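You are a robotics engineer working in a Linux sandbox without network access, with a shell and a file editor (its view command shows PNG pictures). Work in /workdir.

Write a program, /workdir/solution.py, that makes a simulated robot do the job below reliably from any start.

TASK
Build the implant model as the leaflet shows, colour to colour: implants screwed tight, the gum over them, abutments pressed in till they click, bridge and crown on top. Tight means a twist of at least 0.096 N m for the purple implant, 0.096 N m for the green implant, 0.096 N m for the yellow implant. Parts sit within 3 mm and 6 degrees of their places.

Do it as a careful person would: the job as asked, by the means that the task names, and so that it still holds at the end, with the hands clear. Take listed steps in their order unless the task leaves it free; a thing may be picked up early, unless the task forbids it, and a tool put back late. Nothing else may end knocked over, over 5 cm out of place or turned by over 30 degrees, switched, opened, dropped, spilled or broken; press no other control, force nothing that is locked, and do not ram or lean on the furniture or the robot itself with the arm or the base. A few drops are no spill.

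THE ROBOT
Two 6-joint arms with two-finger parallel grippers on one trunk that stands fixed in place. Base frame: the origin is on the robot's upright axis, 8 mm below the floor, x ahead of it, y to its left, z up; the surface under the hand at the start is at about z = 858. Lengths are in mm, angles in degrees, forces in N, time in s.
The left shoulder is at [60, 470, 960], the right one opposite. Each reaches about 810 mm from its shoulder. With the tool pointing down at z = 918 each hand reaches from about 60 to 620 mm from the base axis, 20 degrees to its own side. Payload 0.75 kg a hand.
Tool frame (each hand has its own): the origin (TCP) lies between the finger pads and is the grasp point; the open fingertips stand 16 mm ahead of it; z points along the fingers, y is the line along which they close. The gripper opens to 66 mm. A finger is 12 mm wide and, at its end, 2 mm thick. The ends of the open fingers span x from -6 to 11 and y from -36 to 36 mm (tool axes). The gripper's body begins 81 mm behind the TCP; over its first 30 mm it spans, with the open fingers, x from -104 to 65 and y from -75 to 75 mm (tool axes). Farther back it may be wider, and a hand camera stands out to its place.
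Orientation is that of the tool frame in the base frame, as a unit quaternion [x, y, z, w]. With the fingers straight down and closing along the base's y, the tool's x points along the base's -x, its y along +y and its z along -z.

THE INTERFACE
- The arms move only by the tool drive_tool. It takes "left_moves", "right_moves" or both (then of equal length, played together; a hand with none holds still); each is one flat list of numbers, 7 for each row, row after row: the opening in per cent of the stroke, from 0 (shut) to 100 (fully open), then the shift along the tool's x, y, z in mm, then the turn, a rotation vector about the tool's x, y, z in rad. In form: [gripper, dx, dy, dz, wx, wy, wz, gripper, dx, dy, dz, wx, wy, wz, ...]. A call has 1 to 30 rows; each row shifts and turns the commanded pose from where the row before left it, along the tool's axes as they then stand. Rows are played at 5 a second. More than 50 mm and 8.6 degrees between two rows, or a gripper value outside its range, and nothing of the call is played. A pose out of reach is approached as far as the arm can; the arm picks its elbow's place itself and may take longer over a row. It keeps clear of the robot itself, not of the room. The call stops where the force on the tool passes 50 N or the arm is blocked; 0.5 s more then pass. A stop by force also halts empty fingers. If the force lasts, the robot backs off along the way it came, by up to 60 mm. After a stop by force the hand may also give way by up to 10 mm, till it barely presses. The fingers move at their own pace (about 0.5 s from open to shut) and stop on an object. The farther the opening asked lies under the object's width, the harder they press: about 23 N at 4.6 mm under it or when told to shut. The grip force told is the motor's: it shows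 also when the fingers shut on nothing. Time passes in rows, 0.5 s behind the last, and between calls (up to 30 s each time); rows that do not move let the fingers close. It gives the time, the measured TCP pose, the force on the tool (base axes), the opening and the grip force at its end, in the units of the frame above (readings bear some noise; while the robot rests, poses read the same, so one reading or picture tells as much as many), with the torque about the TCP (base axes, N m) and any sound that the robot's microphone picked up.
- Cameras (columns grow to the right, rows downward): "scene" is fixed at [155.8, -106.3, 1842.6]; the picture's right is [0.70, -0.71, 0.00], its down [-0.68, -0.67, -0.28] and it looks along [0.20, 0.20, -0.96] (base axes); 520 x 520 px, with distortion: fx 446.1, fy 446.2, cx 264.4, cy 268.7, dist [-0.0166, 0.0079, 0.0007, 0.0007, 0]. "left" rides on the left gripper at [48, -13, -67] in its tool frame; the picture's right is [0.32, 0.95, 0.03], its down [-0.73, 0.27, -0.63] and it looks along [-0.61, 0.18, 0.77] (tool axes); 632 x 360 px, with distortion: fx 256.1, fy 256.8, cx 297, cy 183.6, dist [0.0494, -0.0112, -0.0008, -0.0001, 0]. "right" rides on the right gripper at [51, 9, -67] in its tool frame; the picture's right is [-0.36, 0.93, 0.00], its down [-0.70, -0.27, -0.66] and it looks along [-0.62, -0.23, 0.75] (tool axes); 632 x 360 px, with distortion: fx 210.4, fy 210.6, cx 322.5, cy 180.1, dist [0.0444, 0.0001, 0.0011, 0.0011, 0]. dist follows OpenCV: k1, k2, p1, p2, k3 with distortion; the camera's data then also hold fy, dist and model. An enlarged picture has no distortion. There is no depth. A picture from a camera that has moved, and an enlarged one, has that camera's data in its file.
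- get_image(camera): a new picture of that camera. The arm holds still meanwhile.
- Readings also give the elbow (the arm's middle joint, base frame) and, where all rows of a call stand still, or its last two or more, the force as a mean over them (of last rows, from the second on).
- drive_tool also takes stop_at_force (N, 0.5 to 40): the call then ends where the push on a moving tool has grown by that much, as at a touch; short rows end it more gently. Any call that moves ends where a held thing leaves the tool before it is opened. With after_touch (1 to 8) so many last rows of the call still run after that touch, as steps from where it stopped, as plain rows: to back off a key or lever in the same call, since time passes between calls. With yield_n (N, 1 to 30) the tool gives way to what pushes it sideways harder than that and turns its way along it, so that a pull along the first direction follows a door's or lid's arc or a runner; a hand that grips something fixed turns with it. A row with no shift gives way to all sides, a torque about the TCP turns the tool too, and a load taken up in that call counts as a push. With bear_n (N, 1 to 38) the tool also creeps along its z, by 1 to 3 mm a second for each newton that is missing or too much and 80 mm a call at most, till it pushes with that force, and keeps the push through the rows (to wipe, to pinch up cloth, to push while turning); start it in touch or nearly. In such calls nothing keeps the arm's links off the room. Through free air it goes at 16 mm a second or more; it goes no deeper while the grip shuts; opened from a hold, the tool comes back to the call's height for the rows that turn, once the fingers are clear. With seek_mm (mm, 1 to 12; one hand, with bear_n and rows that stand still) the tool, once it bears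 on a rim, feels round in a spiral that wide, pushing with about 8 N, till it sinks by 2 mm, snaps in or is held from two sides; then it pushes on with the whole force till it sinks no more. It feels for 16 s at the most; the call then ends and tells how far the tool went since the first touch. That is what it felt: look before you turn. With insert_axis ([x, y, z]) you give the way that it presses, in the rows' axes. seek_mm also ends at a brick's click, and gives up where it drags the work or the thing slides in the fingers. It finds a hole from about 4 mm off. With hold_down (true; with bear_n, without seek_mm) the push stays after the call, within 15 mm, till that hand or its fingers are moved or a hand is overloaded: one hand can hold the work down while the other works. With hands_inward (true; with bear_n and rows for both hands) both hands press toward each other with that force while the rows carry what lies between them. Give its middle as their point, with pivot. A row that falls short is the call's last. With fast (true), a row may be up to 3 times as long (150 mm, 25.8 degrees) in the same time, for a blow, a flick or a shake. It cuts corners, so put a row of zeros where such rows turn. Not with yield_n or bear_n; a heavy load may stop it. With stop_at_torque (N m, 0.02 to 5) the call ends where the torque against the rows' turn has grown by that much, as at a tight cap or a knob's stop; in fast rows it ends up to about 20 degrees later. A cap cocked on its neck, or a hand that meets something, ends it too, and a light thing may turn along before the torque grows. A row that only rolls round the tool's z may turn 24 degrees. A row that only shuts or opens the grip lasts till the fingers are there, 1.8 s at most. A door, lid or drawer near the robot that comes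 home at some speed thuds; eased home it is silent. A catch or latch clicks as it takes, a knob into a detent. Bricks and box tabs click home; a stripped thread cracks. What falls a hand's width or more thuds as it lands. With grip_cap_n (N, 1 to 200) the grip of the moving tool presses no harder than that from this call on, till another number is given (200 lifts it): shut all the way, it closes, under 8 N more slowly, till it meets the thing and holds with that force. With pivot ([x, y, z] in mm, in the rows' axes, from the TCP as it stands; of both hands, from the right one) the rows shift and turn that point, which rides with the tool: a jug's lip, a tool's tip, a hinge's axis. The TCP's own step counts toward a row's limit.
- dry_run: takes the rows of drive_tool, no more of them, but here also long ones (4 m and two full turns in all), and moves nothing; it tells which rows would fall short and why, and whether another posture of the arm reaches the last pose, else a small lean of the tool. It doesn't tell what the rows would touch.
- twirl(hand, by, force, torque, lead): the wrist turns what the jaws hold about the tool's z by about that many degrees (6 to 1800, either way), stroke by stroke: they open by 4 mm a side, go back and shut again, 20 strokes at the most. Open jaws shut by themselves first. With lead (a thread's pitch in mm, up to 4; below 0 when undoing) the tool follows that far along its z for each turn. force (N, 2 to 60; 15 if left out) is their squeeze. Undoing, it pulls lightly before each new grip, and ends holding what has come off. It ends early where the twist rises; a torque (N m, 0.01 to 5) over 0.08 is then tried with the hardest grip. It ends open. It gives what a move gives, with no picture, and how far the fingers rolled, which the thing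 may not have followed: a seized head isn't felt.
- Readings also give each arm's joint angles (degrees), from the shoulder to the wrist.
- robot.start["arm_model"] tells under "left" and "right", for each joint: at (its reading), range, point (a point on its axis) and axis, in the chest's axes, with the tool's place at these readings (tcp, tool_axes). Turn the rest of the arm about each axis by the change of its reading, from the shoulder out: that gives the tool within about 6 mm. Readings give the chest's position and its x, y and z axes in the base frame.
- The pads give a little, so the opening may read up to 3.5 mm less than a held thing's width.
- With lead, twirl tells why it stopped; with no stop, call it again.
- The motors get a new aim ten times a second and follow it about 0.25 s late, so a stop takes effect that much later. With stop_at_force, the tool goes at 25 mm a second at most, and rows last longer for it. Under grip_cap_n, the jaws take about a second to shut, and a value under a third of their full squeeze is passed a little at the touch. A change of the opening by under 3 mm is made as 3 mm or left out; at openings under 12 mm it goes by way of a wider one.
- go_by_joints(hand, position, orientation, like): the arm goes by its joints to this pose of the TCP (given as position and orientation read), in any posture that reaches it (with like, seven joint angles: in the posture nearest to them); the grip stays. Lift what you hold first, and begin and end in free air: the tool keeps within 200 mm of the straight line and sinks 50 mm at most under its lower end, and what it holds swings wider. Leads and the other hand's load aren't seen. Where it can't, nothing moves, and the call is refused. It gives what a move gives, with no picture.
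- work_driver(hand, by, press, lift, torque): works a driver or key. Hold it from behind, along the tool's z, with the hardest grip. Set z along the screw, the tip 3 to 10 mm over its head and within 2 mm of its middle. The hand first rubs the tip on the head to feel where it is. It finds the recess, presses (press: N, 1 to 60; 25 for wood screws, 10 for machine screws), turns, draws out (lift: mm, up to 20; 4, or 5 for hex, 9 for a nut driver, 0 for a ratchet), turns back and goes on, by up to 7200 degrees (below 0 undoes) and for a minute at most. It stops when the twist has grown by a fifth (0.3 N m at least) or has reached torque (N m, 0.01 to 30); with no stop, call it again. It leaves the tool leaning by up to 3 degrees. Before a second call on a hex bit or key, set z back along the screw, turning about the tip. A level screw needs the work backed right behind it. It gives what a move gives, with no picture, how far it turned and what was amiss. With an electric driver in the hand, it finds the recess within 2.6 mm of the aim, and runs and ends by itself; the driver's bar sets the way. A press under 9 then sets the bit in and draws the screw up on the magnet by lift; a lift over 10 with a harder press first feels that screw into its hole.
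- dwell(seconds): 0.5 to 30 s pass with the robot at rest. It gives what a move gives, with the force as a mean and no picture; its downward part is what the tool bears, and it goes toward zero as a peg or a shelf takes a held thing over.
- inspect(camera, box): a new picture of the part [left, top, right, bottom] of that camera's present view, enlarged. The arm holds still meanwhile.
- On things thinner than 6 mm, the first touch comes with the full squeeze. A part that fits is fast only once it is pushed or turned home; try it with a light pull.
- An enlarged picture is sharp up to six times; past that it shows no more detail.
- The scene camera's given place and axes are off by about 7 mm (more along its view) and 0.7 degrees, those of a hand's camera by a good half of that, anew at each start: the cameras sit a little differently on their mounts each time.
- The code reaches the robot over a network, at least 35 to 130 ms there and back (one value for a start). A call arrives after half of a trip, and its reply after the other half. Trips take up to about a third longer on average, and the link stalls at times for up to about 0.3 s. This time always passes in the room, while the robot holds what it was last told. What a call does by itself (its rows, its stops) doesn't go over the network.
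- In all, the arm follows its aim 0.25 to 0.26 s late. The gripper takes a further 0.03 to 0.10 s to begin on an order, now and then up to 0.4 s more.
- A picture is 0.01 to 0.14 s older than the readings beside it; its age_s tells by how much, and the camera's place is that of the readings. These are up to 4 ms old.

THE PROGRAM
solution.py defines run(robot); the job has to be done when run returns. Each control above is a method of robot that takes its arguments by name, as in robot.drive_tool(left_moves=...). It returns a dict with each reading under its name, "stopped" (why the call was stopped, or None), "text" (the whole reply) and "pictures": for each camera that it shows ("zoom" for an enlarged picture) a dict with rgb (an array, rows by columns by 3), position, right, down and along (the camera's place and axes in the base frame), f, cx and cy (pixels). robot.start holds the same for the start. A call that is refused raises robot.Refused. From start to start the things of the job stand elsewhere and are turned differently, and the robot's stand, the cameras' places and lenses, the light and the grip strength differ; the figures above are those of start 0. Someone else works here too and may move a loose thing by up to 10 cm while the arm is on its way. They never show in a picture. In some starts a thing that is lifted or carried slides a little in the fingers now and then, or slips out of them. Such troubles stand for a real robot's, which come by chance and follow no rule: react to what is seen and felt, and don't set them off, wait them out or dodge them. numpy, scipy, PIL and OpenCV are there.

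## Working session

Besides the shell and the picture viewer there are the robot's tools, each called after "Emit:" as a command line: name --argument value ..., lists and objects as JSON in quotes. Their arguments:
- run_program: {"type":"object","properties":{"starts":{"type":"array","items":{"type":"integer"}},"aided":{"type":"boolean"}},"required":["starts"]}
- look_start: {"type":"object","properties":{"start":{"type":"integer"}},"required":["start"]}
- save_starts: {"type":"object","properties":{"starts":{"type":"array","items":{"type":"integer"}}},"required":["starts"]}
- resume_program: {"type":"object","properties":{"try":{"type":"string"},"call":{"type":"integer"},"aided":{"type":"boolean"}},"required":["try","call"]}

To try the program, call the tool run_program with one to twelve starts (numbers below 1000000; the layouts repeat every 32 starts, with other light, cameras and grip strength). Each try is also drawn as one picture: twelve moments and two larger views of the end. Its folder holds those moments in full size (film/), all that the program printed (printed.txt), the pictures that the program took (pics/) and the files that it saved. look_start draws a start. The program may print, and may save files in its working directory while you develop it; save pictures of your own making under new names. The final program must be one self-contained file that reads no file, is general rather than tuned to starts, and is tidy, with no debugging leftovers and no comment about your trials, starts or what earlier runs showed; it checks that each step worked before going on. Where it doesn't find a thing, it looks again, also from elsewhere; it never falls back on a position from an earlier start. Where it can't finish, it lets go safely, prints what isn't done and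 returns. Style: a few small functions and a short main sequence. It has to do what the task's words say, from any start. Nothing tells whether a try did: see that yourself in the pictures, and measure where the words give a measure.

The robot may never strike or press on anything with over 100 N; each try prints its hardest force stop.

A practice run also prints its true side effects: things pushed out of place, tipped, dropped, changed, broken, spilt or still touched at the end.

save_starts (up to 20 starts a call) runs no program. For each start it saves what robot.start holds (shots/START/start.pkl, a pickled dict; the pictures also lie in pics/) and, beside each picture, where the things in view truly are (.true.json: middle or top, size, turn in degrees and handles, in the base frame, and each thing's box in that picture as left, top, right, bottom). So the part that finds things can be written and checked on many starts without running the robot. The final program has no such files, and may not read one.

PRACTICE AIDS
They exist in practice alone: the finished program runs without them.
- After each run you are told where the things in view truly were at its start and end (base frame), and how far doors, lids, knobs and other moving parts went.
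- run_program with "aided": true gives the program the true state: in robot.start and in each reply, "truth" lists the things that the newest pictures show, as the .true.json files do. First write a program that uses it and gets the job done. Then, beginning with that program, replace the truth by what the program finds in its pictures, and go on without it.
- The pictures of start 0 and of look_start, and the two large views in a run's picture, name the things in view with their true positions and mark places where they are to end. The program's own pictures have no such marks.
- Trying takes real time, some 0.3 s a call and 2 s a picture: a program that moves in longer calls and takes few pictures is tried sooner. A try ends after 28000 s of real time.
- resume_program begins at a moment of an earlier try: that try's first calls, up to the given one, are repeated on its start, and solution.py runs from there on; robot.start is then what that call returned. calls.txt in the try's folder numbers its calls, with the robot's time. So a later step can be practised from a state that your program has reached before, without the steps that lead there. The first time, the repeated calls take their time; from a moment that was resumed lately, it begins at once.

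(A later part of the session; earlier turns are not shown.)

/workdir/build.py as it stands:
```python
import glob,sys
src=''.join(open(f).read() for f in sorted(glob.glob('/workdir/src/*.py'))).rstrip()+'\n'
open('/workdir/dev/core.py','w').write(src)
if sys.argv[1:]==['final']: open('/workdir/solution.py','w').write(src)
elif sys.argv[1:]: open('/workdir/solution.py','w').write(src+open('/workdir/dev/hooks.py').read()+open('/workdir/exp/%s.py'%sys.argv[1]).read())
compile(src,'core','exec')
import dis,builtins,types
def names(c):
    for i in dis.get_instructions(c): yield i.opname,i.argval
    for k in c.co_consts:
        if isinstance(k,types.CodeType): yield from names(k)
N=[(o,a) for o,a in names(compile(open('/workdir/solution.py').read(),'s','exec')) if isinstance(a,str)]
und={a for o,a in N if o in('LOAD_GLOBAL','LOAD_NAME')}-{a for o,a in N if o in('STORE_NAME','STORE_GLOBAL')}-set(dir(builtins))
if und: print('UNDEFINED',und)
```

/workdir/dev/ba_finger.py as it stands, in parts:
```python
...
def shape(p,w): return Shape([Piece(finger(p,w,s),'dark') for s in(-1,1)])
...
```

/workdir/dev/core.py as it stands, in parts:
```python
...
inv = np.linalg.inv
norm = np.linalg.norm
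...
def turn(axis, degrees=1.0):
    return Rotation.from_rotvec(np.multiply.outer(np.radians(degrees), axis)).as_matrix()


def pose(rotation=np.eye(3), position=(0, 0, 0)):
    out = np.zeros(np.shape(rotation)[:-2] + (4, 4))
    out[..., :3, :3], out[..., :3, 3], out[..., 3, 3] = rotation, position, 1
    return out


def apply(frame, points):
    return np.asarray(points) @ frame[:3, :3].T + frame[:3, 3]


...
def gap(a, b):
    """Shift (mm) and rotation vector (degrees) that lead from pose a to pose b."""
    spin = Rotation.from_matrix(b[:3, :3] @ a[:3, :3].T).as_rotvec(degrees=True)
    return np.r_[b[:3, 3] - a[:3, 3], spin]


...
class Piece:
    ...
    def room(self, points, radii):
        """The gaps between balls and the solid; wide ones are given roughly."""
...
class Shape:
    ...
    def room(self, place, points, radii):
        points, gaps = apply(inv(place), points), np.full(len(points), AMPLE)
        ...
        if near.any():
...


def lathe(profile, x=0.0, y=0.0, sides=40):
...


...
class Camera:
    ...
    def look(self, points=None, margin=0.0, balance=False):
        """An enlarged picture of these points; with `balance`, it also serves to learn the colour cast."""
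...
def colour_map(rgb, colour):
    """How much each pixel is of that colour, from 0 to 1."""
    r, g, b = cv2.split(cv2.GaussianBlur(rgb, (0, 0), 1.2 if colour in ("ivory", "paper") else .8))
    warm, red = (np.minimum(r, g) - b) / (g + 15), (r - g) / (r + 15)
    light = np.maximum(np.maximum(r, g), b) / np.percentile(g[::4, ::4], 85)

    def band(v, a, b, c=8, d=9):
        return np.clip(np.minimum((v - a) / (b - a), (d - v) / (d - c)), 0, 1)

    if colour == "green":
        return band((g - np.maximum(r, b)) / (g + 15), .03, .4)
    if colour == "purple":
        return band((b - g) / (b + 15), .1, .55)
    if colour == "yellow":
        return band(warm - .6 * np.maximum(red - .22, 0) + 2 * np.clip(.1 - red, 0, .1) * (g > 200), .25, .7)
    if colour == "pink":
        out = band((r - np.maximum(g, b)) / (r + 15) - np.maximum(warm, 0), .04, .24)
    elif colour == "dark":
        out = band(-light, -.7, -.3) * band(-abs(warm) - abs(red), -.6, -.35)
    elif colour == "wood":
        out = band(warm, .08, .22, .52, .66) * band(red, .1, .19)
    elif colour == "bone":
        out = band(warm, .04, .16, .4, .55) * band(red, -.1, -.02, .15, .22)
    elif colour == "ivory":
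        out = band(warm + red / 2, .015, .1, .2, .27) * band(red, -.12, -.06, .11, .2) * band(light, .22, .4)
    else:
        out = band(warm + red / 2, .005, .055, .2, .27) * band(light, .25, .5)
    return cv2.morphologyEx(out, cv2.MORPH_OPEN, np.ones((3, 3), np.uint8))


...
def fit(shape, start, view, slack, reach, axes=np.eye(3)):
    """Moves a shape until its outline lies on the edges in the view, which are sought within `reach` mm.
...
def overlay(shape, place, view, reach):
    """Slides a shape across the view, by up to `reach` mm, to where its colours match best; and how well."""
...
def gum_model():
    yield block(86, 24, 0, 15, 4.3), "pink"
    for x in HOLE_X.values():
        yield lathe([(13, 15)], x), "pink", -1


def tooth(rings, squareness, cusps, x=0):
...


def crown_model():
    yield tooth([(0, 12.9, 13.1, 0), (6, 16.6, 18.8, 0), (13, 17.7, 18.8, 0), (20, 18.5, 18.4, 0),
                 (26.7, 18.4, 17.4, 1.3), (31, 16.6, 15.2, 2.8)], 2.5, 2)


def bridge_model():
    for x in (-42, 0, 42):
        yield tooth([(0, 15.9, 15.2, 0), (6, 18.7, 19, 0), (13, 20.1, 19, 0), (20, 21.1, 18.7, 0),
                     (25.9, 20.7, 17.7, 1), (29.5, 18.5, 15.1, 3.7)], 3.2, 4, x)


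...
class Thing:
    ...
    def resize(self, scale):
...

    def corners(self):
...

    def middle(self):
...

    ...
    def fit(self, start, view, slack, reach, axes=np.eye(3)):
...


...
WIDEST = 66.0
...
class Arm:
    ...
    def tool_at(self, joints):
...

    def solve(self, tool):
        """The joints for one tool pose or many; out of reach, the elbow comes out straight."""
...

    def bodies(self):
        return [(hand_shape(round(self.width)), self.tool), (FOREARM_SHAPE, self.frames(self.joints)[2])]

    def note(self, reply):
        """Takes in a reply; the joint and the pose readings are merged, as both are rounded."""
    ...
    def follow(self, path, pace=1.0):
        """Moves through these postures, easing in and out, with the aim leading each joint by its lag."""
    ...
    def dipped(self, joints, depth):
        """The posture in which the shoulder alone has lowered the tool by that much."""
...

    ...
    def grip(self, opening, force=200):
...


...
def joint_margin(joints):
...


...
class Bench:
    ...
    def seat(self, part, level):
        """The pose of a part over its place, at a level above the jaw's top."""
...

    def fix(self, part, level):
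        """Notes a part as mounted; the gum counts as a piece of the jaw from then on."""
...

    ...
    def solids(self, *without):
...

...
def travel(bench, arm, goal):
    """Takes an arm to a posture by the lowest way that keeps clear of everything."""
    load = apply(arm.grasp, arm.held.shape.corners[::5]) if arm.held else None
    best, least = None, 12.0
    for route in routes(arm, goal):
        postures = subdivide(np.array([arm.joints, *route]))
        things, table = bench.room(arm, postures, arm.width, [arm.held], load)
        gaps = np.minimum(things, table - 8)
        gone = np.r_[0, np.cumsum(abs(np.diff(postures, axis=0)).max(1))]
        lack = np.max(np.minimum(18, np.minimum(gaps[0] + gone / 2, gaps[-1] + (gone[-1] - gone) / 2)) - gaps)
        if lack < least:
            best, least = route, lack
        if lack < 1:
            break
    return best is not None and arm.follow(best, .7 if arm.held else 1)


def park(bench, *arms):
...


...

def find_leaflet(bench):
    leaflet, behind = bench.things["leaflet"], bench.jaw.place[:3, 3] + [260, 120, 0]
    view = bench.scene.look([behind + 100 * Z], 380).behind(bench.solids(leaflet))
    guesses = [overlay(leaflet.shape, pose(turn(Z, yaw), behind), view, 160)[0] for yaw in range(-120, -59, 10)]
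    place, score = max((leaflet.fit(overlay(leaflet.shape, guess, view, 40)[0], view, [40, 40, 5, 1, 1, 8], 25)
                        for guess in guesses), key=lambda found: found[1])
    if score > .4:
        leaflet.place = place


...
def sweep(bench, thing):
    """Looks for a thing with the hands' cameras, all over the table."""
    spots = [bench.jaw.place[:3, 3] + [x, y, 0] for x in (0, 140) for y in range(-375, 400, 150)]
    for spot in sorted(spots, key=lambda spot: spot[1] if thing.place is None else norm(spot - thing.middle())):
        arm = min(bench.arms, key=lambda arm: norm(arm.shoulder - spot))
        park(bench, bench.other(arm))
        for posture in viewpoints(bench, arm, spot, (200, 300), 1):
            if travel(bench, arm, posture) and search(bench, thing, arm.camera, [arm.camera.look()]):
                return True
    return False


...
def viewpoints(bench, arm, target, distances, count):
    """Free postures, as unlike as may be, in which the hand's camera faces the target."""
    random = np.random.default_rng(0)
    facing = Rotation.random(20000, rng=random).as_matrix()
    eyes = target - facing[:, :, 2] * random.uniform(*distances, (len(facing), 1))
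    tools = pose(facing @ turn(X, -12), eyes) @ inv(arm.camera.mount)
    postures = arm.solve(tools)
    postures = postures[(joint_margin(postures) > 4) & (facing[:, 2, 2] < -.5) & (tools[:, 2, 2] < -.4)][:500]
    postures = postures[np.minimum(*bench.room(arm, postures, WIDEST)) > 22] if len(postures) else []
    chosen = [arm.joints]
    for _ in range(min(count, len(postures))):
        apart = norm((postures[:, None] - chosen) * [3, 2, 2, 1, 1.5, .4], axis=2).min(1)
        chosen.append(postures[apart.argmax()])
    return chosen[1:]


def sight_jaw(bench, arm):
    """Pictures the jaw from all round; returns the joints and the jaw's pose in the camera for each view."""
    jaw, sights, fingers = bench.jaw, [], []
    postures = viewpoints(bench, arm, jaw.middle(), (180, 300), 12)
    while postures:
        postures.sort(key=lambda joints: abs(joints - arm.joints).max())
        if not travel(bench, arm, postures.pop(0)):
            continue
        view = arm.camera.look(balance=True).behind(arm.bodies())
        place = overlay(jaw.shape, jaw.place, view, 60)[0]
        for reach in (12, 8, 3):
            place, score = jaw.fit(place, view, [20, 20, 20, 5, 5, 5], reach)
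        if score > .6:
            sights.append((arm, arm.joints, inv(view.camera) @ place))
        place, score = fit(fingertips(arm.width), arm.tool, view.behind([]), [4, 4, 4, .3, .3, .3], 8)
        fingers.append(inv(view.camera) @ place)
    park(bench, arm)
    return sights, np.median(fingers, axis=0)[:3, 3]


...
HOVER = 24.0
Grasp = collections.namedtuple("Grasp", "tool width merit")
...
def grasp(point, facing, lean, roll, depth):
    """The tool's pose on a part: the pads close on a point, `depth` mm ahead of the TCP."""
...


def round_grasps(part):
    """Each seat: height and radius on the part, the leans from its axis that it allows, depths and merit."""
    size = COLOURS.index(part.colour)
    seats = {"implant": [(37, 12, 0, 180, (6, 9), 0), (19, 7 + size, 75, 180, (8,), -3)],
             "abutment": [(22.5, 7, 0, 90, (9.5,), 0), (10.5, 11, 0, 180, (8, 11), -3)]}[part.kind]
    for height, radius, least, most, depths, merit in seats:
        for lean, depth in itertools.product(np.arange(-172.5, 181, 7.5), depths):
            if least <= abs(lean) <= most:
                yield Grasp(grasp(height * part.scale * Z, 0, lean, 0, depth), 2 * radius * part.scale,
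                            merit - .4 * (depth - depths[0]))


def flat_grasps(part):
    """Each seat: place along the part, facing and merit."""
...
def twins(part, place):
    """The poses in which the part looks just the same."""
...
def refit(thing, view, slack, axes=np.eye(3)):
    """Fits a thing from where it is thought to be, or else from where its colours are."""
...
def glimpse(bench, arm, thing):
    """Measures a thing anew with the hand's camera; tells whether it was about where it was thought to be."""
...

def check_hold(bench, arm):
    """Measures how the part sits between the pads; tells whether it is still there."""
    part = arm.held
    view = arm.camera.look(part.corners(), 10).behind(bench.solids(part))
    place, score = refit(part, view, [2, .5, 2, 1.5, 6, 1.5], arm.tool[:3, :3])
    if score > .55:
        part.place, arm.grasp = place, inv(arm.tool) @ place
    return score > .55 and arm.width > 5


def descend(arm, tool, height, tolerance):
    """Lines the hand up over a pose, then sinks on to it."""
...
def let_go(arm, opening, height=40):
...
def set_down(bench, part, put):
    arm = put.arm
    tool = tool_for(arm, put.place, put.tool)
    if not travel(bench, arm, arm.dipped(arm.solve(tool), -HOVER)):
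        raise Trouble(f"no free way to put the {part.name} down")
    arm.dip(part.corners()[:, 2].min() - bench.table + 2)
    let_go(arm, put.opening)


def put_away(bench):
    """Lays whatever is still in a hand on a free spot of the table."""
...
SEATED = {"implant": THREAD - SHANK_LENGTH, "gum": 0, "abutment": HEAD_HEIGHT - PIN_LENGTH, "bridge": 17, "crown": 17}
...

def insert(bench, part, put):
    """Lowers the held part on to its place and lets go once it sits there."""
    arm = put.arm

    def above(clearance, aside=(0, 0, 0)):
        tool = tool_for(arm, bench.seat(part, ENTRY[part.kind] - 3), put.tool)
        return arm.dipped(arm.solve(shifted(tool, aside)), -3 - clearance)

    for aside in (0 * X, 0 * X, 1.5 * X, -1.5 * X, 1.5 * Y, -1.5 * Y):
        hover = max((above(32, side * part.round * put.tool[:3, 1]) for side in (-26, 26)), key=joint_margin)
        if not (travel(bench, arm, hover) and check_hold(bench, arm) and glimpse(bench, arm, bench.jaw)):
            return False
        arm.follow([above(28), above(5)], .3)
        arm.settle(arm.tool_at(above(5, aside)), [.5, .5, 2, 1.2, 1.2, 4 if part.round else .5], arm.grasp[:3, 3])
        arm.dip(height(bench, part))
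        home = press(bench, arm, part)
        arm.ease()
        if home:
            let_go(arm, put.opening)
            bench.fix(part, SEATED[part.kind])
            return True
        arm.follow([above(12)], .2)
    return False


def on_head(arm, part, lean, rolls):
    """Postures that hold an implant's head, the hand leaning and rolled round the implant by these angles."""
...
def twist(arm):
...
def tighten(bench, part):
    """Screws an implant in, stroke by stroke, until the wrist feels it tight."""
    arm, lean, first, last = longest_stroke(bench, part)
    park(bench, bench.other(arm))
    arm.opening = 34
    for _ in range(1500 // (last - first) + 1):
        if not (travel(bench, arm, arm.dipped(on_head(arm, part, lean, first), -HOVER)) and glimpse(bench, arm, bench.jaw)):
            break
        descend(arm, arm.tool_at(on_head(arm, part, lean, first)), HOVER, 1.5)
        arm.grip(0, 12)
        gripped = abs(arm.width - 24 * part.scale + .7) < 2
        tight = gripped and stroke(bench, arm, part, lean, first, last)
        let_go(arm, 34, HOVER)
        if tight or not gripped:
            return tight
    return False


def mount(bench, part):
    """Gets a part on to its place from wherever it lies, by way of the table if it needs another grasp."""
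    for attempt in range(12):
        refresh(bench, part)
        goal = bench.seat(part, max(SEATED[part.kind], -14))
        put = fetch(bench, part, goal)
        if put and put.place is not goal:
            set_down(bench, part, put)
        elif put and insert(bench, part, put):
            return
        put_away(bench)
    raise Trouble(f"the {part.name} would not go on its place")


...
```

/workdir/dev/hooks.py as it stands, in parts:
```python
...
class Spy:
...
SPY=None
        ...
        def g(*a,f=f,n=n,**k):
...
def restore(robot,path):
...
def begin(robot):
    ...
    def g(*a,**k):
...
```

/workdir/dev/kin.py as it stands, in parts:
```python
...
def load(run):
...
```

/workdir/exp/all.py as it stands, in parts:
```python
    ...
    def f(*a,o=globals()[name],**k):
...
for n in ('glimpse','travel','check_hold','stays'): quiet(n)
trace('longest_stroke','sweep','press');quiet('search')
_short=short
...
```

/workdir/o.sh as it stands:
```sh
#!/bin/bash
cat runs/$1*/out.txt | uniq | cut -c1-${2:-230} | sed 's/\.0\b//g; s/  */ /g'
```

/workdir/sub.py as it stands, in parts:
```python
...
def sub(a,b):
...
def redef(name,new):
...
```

View /tmp/m.png

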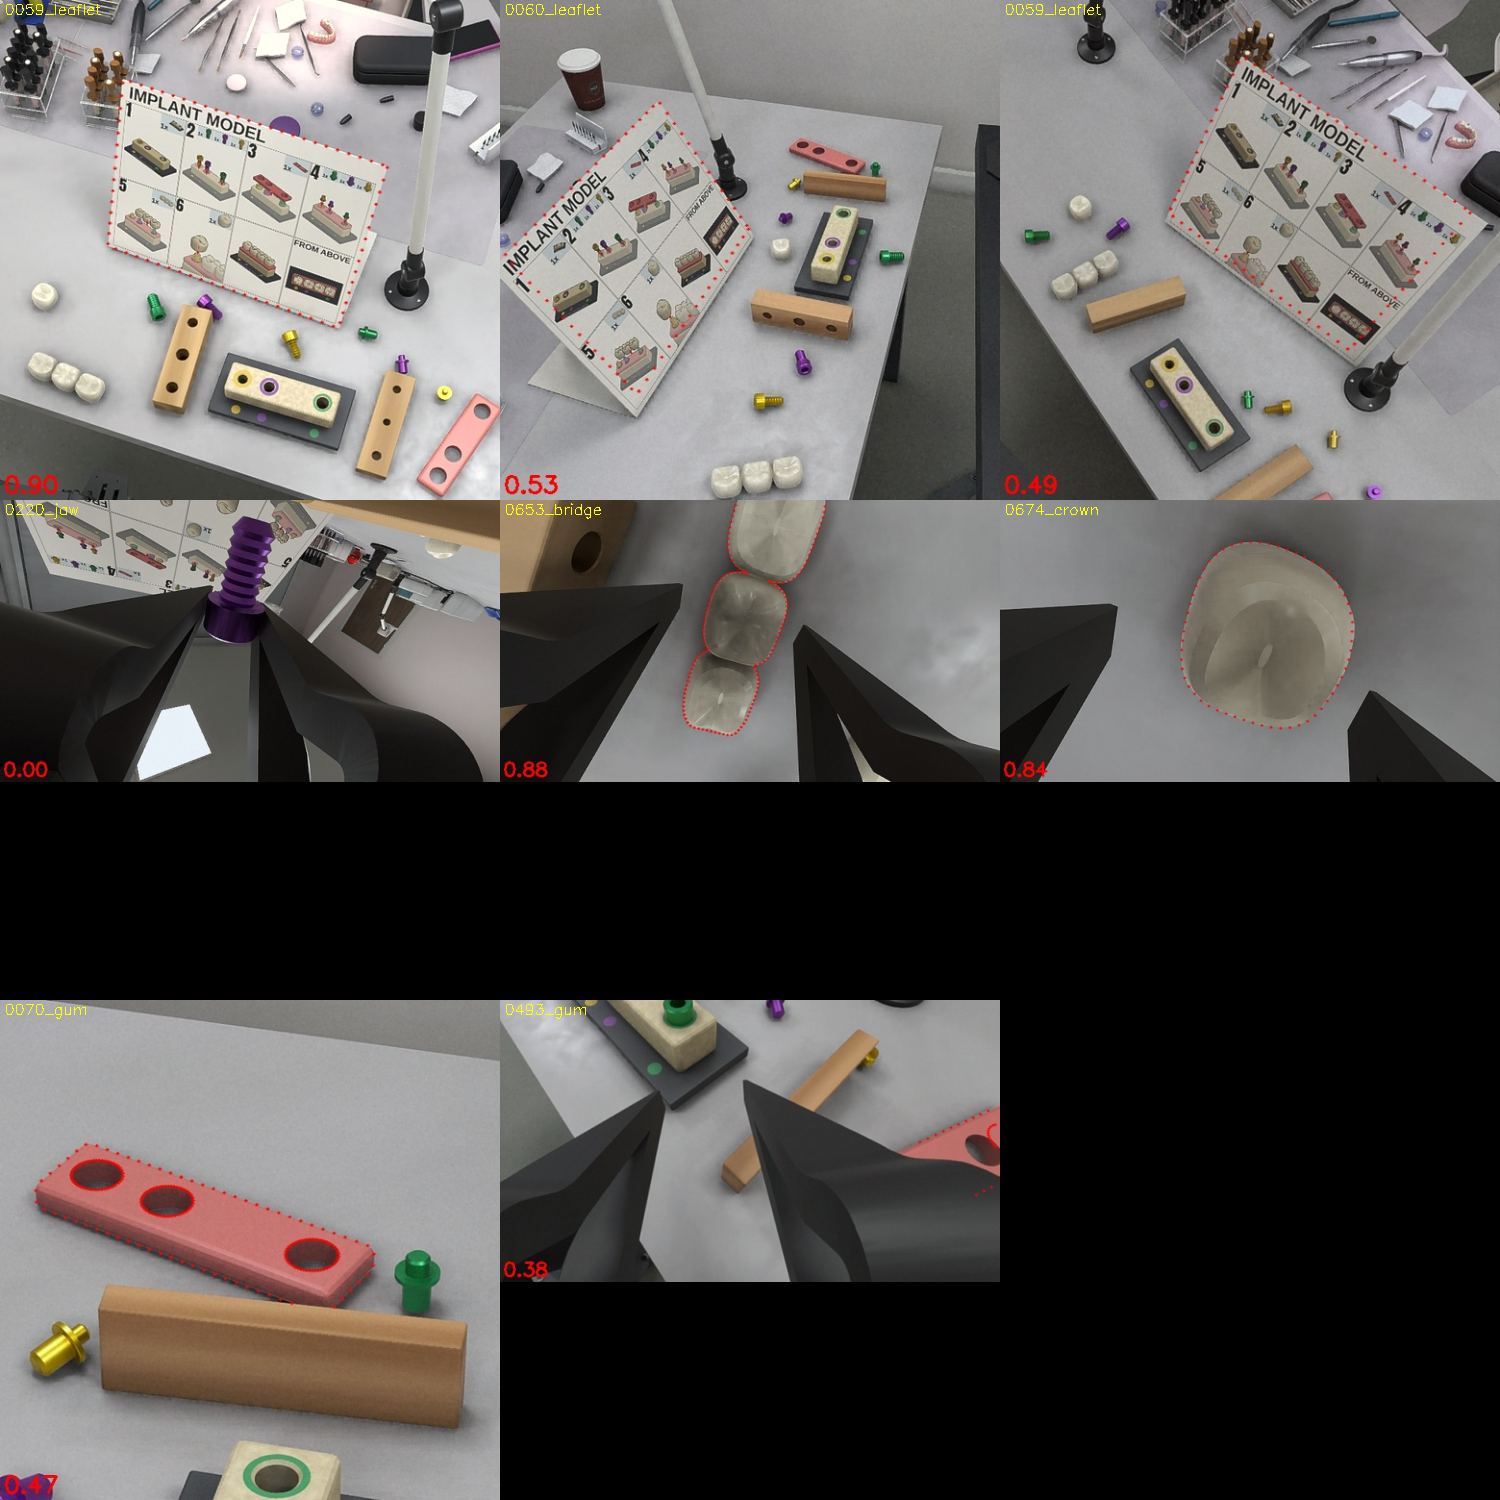

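```bash
cd /workdir && python - <<'EOF'
import json,glob,numpy as np,pickle
for s in (0,4,10,11):
    st=pickle.load(open(sorted(glob.glob(f'runs/022_start{s}/state_*.pkl'))[0],'rb'));T=st['T']
    print(s,round(st['things']['jaw']['scale'],3),st['table'].round(1),[(n[:6],T[n]['size']) for n in ('jawbone model','dental bridge','single crown','gum mask','implant model leaflet','end lamp swivel') if n in T])
print({tuple(t['size']) for f in glob.glob('shots/*/pics/*scene.true.json') for t in (lambda T:T if isinstance(T,list) else T['things'])(json.load(open(f))) if 'leaflet' in t['name']})
EOF
./o.sh 022_start10 170 | grep -A9 -e 'mount(bridge' -e 'mount(crown' -e 'mount(gum' | grep -e plan -e pressed -e grasp | sed 's/tool \[.*lag/lag/'
```

```text
 [450] plan [ 389. -239.2 858.4] t0.4/74 h-12.5 (<-0.8 right [ 409. -244. 874.] t20 o60 w46> <-2.9 right [356. 13. 929.] t20 o54 w46>) GOAL 0.4s
 [452] plan [ 390.6 -239.8 858.2] t0.6/108 h-13 (<-0.3 right [ 411. -244. 874.] t20 o60 w46> <-2.9 right [356. 13. 929.] t20 o54 w46>) GOAL 0.4s
 [461] grasp [15.5 0.2 22.8] t159.8/3 h179.7 45.9
 [463] grasp [15.5 0.2 22.7] t159.9/3 h179.8 45.9
 pressed 471 lag [ 0. 0.6 -0.3 -0.1 1.2 0.2] w 45.9 F [3.9, 5, 5.6] [0.2, 0.01, 0.07] [ 0.9 -0.3 0.7] t0.3/125 h-0.1
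 [630] plan [340. 283.2 858.3] t0.1/50 h177.9 (<-0 left [337. 283. 880.] t0 o50 w36> <-1.6 left [355. 9. 950.] t1 o44 w36>) GOAL 0.8s
 [632] plan [341. 283.3 855.1] t0.1/141 h178 (<-0 left [338. 283. 876.] t0 o50 w36> <-1.6 left [356. 15. 950.] t1 o44 w36>) GOAL 0.8s
 [641] grasp [ 2.9 -0.1 21.8] t179.1/130 h-179.9 35.3
 [644] grasp [ 3.1 -0.1 21.9] t178.9/133 h180 35.3
 pressed 654 lag [ 0. 1. -2.3 -0.1 0.9 -0. ] w 35 F [-2, 5.4, 0.4] [0.04, 0.07, -0.04] [-0.9 -0.1 14.8] t0.9/-14 h180
 [661] plan [431.2 348.6 858.3] t0.2/-86 h-157.2 (<-0 left [428. 347. 880.] t0 o50 w36> <-1.6 left [360. 89. 951.] t1 o44 w36>) GOAL 0.6s
 [663] plan [432.6 348.8 855.1] t0.1/-81 h-157.3 (<-0 left [430. 347. 877.] t0 o50 w36> <-1.6 left [360. 89. 951.] t1 o44 w36>) GOAL 0.6s
 [671] grasp [ 2.5 -0.1 21.5] t179.2/38 h-179.7 35
 [673] grasp [ 2.4 -0.1 21.5] t178.5/15 h-179.6 35
 pressed 683 lag [-0. 1. -1.4 -0.3 0.4 0. ] w 35 F [2.8, -0.9, 6.6] [0.27, 0.14, -0.02] [-1. 0.5 14.7] t1.7/21 h0.1Traceback (most recent call last):
  File "<stdin>", line 4, in <module>
KeyError: 'size'
```

```bash
cd /workdir && python - <<'EOF'
import json,glob,numpy as np,pickle
for s in (0,4,10,11):
    st=pickle.load(open(sorted(glob.glob(f'runs/022_start{s}/state_*.pkl'))[0],'rb'));T=st['T']
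    print(s,round(st['things']['jaw']['scale'],3),st['table'].round(1),[(n[:6],T[n].get('size')) for n in ('jawbone model','dental bridge','single crown','gum mask','implant model leaflet','end lamp swivel') if n in T])
print(T['implant model leaflet'])
EOF
sed -n 1,40p dev/ba_tooth.py | cut -c1-220
```

```text
0 0.929 858.3 [('jawbon', [196.0, 93.0, 53.0]), ('dental', [118.0, 35.0, 31.0]), ('single', [35.0, 35.0, 31.0]), ('gum ma', [160.0, 45.0, 14.0]), ('implan', [396.0, 182.0, 250.0]), ('end la', None)]
4 0.98 852.7 [('jawbon', [207.0, 98.0, 56.0]), ('dental', [125.0, 37.0, 32.0]), ('single', [37.0, 37.0, 32.0]), ('gum ma', [169.0, 47.0, 15.0]), ('implan', [401.0, 184.0, 254.0]), ('end la', None)]
10 0.96 858.2 [('jawbon', [202.0, 96.0, 55.0]), ('dental', [122.0, 37.0, 32.0]), ('single', [37.0, 36.0, 32.0]), ('gum ma', [166.0, 46.0, 14.0]), ('implan', [412.0, 189.0, 260.0]), ('end la', None)]
11 0.922 852.4 [('jawbon', [194.0, 93.0, 53.0]), ('dental', [117.0, 35.0, 31.0]), ('single', [35.0, 35.0, 31.0]), ('gum ma', [159.0, 44.0, 14.0]), ('implan', [398.0, 182.0, 251.0]), ('end la', None)]
{'name': 'implant model leaflet', 'centre': [707.0, 21.0, 977.0], 'size': [398.0, 182.0, 251.0], 'yaw': -102.0, 'tilt': 0, 'foot_top_z': [852.0, 1103.0]}
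import sys; sys.argv=['','none']
exec(open('ba_parts.py').read().split('ims=[]')[0])
ALL+=[p for s in(6,10) for p in views('009_start%d'%s)]
def tooth(p,k,x=0,n=48):
    a=np.linspace(0,2*np.pi,n,endpoint=False);r=(abs(np.cos(a))**p[0]+abs(np.sin(a))**p[0])**(-1/p[0]);o=[]
    for z,rr,w in zip([0,5,11,18,p[1],p[2]],p[3:9],[0,0,0,p[9],p[10],p[11]]): o.append(np.c_[x+rr*r*np.cos(a),(1+p[12]/20)*rr*r*np.sin(a),z-w*np.cos(k*a)+w*p[13]/3*np.sin(a)])
    return np.vstack(o)
def run(name,make,par):
    obs=[];slack=[10,10,10,3,3,3]
    for p in ALL:
        if not p['tag'].endswith(name): continue
        t=p['T'][name];s=scale(p);sh=Shape([Piece(c*s,*r) for c,*r in make(par)],.3);v=p['v']
        if p['cam']!='scene':
            import jawfit;v.blockers=[(jawfit.fingers(66),rd(p['r'],p['cam']))]
        T=overlay(sh,pose(rz(t['yaw']),[*t['centre'][:2],t['foot_top_z'][0]]),v,35);T,q=fit(sh,T,[v],slack,5)
        if q>.4: obs.append([v,T,s])
    par,ims=bundle(make,par,obs,slack,8,sig=1)
    if 'crown' in name:
        for v,T,s in obs:
            sh=Shape([Piece(c*s,*r) for c,*r in make(par)],.1);print('%.0f'%angle(v.eye-T[:3,3],Z),np.array([fit(sh,T@pose(rz(a)),[v],[10,10,10,1,1,5],4)[1] for a in(0,90,180,270)]),end=' ')
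    return ims
a=run('single crown',lambda p:[(tooth(p,2),'ivory')],[2.6,25,30.5,13,16.8,18.5,19,17.8,14.8,0,1,2,0,0])
b=run('dental bridge',lambda p:[(tooth(p,4,x),'ivory') for x in(-42,0,42)],[3,25,30,15.5,18.5,20.3,21.3,20.9,18.5,0,1.4,2.6,-2.4,0])
mont(a[-9:]+b[-9:],'/workdir/tmp/a.png',6,260)
```

View /workdir/runs/022_start10/film.png

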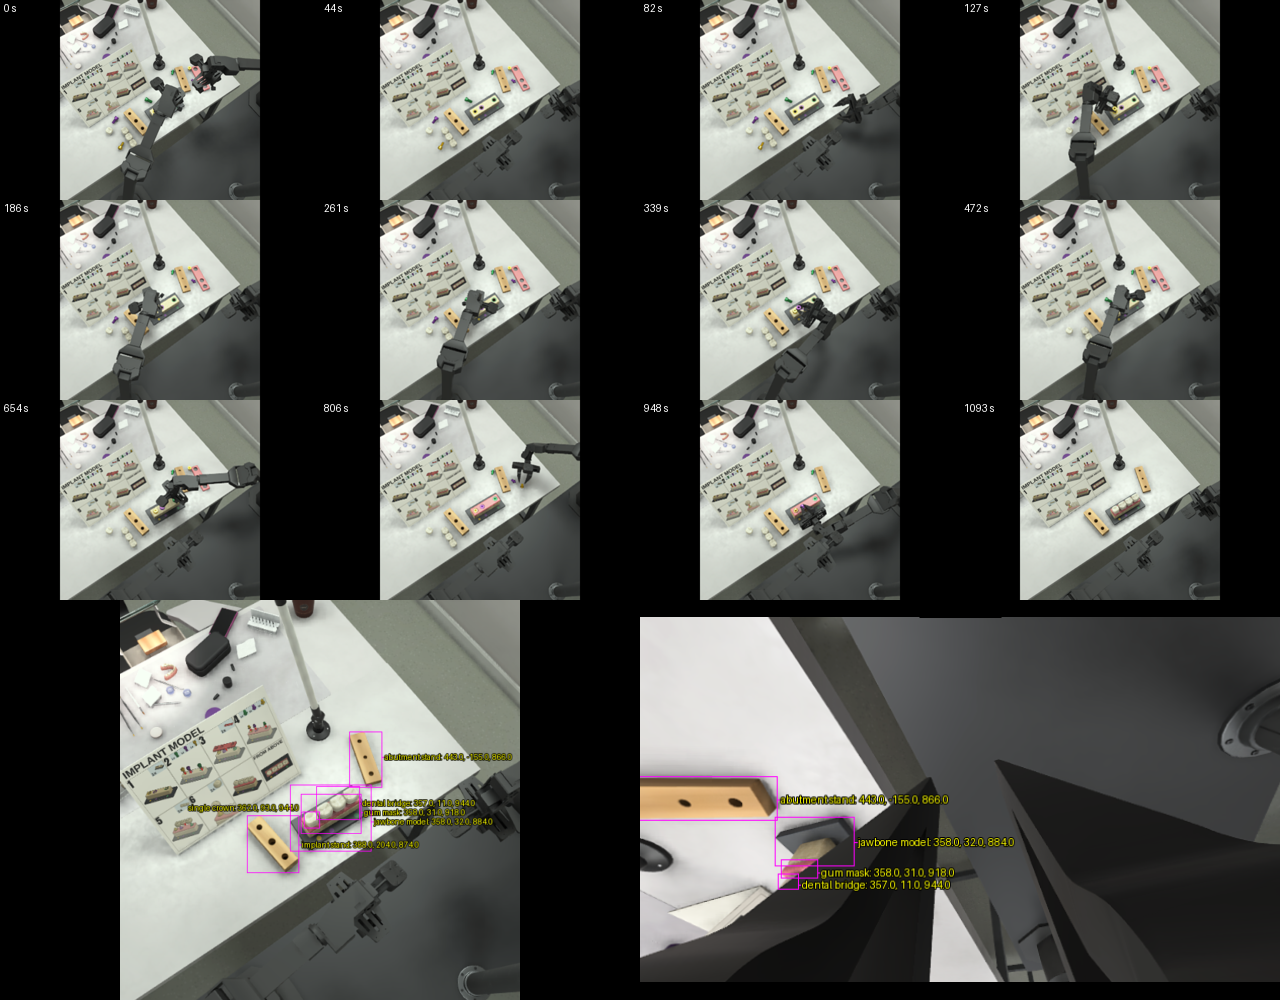

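```bash
cd /workdir && python - <<'EOF'
from sub import *
redef('find_leaflet','''def find_leaflet(bench):
    leaflet, behind = bench.things["leaflet"], bench.jaw.place[:3, 3] + [260, 120, 0]
    view, found = bench.scene.look([behind + 100 * Z], 380).behind(bench.solids(leaflet)), []
    for scale, yaw in itertools.product((.95, .975, 1, 1.025), range(-110, -69, 10)):
        leaflet.resize(scale)
        guess = overlay(leaflet.shape, pose(turn(Z, yaw), behind), view, 160)[0]
        found.append((*leaflet.fit(overlay(leaflet.shape, guess, view, 40)[0], view, [40, 40, 3, 1, 1, 8], 25), scale))
    leaflet.place, _, scale = max(found, key=lambda f: f[1])
    leaflet.resize(scale)''')
sub('''    if colour == "pink":
        out = band((r - np.maximum(g, b)) / (r + 15) - np.maximum(warm, 0), .04, .24)
''','''    if colour in ("pink", "lit pink"):
        out = band((r - np.maximum(g, b)) / (r + 15) - np.maximum(warm, 0), .04, .24)
        if colour == "lit pink" and out.max() > .5:
            out *= np.minimum(g / np.percentile(g[out > .5], 75), 1.2) ** 2
''')
sub('''lathe([(13, 15)], x), "pink", -1''','''lathe([(13, 15)], x), "lit pink", -1''')
redef('crown_model','''def crown_model():
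    yield tooth([(0, 12.7, 12.9, 0), (6, 16.3, 18.5, 0), (13, 17.4, 18.5, 0), (20, 18.2, 18.1, 0),
                 (26.7, 18.1, 17.1, 1.3), (31, 16.3, 14.9, 2.8)], 2.5, 2)''')
redef('bridge_model','''def bridge_model():
    for x in (-42, 0, 42):
        yield tooth([(0, 15.6, 14.9, 0), (6, 18.4, 18.7, 0), (13, 19.8, 18.7, 0), (20, 20.8, 18.4, 0),
                     (25.9, 20.4, 17.4, 1), (29.5, 18.2, 14.8, 3.7)], 3.2, 4, x)''')
sub('''                            merit - .4 * (depth - depths[0]))
''','''                            merit - .4 * (depth - depths[0]))
    for facing, depth in itertools.product((0, 180), (9, 12)):
        yield Grasp(pose(turn(X, 90), part.shape.middle) @ grasp(0 * Z, facing, 0, 0, depth), 2 * part.shape.half[2], -8)
''')
sub('''    """Each seat: height and radius on the part, the leans from its axis that it allows, depths and merit."""''',
'''    """Across the part, or end to end. Each seat: height, radius, the leans from the axis, depths and merit."""''')
sub("    postures = postures[np.minimum(*bench.room(arm, postures, WIDEST)) > 22]","    postures = postures[np.minimum(*bench.room(arm, postures, WIDEST, [arm.held], arm.load())) > 22]")
sub('''    load = apply(arm.grasp, arm.held.shape.corners[::5]) if arm.held else None
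''','');sub("[arm.held], load)","[arm.held], arm.load())")
sub('''    def bodies(self):''','''    def load(self):
        return apply(self.grasp, self.held.shape.corners[::5]) if self.held else None

    def bodies(self):''')
sub('''def check_hold(''','''def sight(bench, arm, thing):
    """Measures a thing with the hand's camera, from elsewhere if it can't be seen from here."""
    if glimpse(bench, arm, thing):
        return True
    here = arm.joints
    postures = viewpoints(bench, arm, thing.middle(), (150, 240))
    postures = sorted(postures, key=lambda joints: norm((joints - here) * [3, 2, 2, 1, 1, .7]))[:30:10]
    return any(travel(bench, arm, joints) and glimpse(bench, arm, thing) for joints in postures) and travel(bench, arm, here)


def check_hold(''')
redef('viewpoints','''def viewpoints(bench, arm, target, distances):
    """Free postures in which the hand's camera faces the target."""
    random = np.random.default_rng(0)
    facing = Rotation.random(20000, rng=random).as_matrix()
    eyes = target - facing[:, :, 2] * random.uniform(*distances, (len(facing), 1))
    tools = pose(facing @ turn(X, -12), eyes) @ inv(arm.camera.mount)
    postures = arm.solve(tools)
    postures = postures[(joint_margin(postures) > 4) & (facing[:, 2, 2] < -.5) & (tools[:, 2, 2] < -.4)][:500]
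    return postures[np.minimum(*bench.room(arm, postures, WIDEST, [arm.held], arm.load())) > 22] if len(postures) else []


def unlike(postures, start, count):
    """Some of the postures, as different from each other as may be."""
    chosen = [start]
    for _ in range(min(count, len(postures))):
        apart = norm((postures[:, None] - chosen) * [3, 2, 2, 1, 1.5, .4], axis=2).min(1)
        chosen.append(postures[apart.argmax()])
    return chosen[1:]''')
sub("viewpoints(bench, arm, jaw.middle(), (180, 300), 12)","unlike(viewpoints(bench, arm, jaw.middle(), (180, 300)), arm.joints, 12)")
sub('''        for posture in viewpoints(bench, arm, spot, (200, 300), 1):
''','''        postures = viewpoints(bench, arm, spot, (200, 300))
        for posture in sorted(postures, key=lambda joints: (arm.tool_at(joints) @ arm.camera.mount)[2, 2])[:1]:
''')
sub("check_hold(bench, arm) and glimpse(bench, arm, bench.jaw))","check_hold(bench, arm) and sight(bench, arm, bench.jaw))")
sub("-HOVER)) and glimpse(bench, arm, bench.jaw))","-HOVER)) and sight(bench, arm, bench.jaw))")
sub('''            let_go(arm, put.opening)
            bench.fix(part, SEATED[part.kind])
            return True
''','''            let_go(arm, put.opening)
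            return part.round or sits(bench, arm, part)
''')
sub('''        elif put and insert(bench, part, put):
            return
''','''        elif put and insert(bench, part, put):
            return bench.fix(part, SEATED[part.kind])
''')
sub('''def insert(''','''def sits(bench, arm, part):
    """Whether the part, now let go, is seen level on its seat."""
    view = arm.camera.look(part.corners(), 10).behind(bench.solids(part))
    part.place, score = refit(part, view, [3, 3, 2, 3, 3, 5])
    off = min((gap(twin, part.place) for twin in twins(part, bench.seat(part, SEATED[part.kind]))), key=norm)
    return score > .4 and np.all(abs(off) < [3.5, 3.5, 5, 4.5, 4.5, 4])


def insert(''')
EOF
sed -i "s/^trace('longest_stroke','sweep','press')/trace('longest_stroke','sweep','press','sits');after('sits',lambda b,a,p:print('   sits',short(inv(b.seat(p,0))@p.place)))/" exp/all.py
cat > exp/strip.py <<'EOF'

def run(robot):
    global B
    robot=begin(robot);B=b=restore(robot,'/workdir/runs/022_start0/state_208.pkl')
    part=b.things['yellow implant'];arm=b.arms[0];arm.opening=34
    travel(b,arm,arm.dipped(on_head(arm,part,0,0),-HOVER));sight(b,arm,b.jaw);descend(arm,arm.tool_at(on_head(arm,part,0,0)),HOVER,1);arm.grip(0)
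    for r in list(np.arange(0,-24,-1.5))+list(np.arange(-24,0,4))+list(np.arange(0,16,1.)):
        arm.follow([on_head(arm,part,0,r)]);arm.note(robot.dwell(seconds=1));b.scene.look(b.jaw.corners(),20);print('%.1f:%.1f %.2f (%d %d)'%(r,arm.joints[5],twist(arm),SPY.T['jawbone model']['yaw'],SPY.T[part.name]['yaw']),end=' | ')
    print();let_go(arm,34);park(b)
EOF
python build.py strip
```

```text
(no output)
```

Emit:
resume_program --try "022_start0" --call 208 --aided true

```text
start 0: the program ran to its end; ended at 424 s after 123 calls; force stops 0; side effects: none; picture: runs/023_start0/film.png
truly, at the start (base frame, mm): gum mask middle [390.0, -209.0, 865.0], turned -19.0 degrees; single crown middle [539.0, 391.0, 873.0], turned 174.0 degrees; dental bridge middle [458.0, 294.0, 873.0], turned 167.0 degrees; purple implant middle [555.0, 319.0, 868.0], turned 125.0 degrees; green implant middle [452.0, 405.0, 868.0], turned -105.0 degrees; yellow implant middle [515.0, -77.0, 867.0], turned 75.0 degrees; green abutment middle [493.0, -36.0, 867.0], turned 179.0 degrees; yellow abutment middle [540.0, -170.0, 867.0], turned -8.0 degrees; purple abutment middle [518.0, -263.0, 872.0], turned -44.0 degrees; jawbone model middle [423.0, 24.0, 885.0], turned -101.0 degrees; abutment stand middle [409.0, -140.0, 867.0], turned -101.0 degrees; implant stand middle [477.0, 196.0, 880.0], turned 64.0 degrees; end lamp lower arm middle [675.0, -140.0, 1135.0], turned to 0.0 degrees (shut -30.0, open 30.0); end lamp swivel middle [641.0, -155.0, 904.0], turned to 0.0 degrees (shut -70.0, open 70.0)
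truly, at the end (base frame, mm): gum mask middle [390.0, -209.0, 865.0], turned -19.0 degrees; single crown middle [539.0, 391.0, 873.0], turned 174.0 degrees; dental bridge middle [458.0, 294.0, 873.0], turned 167.0 degrees; purple implant middle [555.0, 319.0, 868.0], turned 125.0 degrees; green implant middle [452.0, 405.0, 868.0], turned -105.0 degrees; yellow implant middle [433.0, 83.0, 904.0], turned -149.0 degrees; green abutment middle [493.0, -36.0, 867.0], turned 179.0 degrees; yellow abutment middle [540.0, -170.0, 867.0], turned -8.0 degrees; purple abutment middle [518.0, -263.0, 872.0], turned -44.0 degrees; abutment stand middle [409.0, -140.0, 867.0], turned -101.0 degrees; jawbone model middle [422.0, 26.0, 885.0], turned -101.0 degrees; implant stand middle [477.0, 196.0, 880.0], turned 64.0 degrees
truly, parts that move: end lamp lower arm turns from -30 (shut) to 30 (open) degrees: 0 at the start, 0 to 0 on the way, 0 at the end; end lamp swivel turns from -70 (shut) to 70 (open) degrees: 0 at the start, 0 to 0 on the way, 0 at the end
```

```bash
cd /workdir && ./o.sh 023 2000
```

```text
0:0.2 0.03 (-101 -149) | -1.5:-1.2 -0.16 (-101 -148) | -3:-2.3 -0.18 (-101 -147) | -4.5:-3.8 -0.23 (-101 -145) | -6:-5.3 -0.25 (-101 -144) | -7.5:-6.9 -0.16 (-101 -142) | -9:-8.1 -0.26 (-101 -141) | -10.5:-9.8 -0.18 (-101 -139) | -12:-11.5 -0.14 (-101 -138) | -13.5:-12.8 -0.17 (-101 -136) | -15:-14.6 -0.20 (-101 -135) | -16.5:-16 -0.16 (-101 -133) | -18:-17.7 -0.16 (-101 -132) | -19.5:-18.9 -0.14 (-101 -130) | -21:-20.5 -0.11 (-101 -129) | -22.5:-22 -0.14 (-101 -127) | -24:-23.6 -0.10 (-101 -126) | -20:-19.8 0.09 (-101 -129) | -16:-16.1 0.13 (-101 -132) | -12:-12.1 0.16 (-101 -136) | -8:-8.3 0.14 (-101 -139) | -4:-4.1 0.07 (-101 -139) | 0:-0 0.04 (-101 -139)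 | 1:0.7 0.13 (-101 -139) | 2:1.8 0.13 (-101 -140) | 3:2.9 0.14 (-101 -140) | 4:3.7 0.19 (-101 -141) | 5:4.6 0.18 (-101 -142) | 6:5.6 0.16 (-101 -142) | 7:6.4 0.21 (-101 -143) | 8:7.4 0.22 (-101 -144) | 9:8.7 0.15 (-101 -145) | 10:9.4 0.17 (-101 -146) | 11:10.5 0.19 (-101 -147) | 12:11.3 0.23 (-101 -148) | 13:12.5 0.25 (-101 -149) | 14:12.9 0.37 (-101 -149) | 15:13.8 0.36 (-101 -149) | 
```

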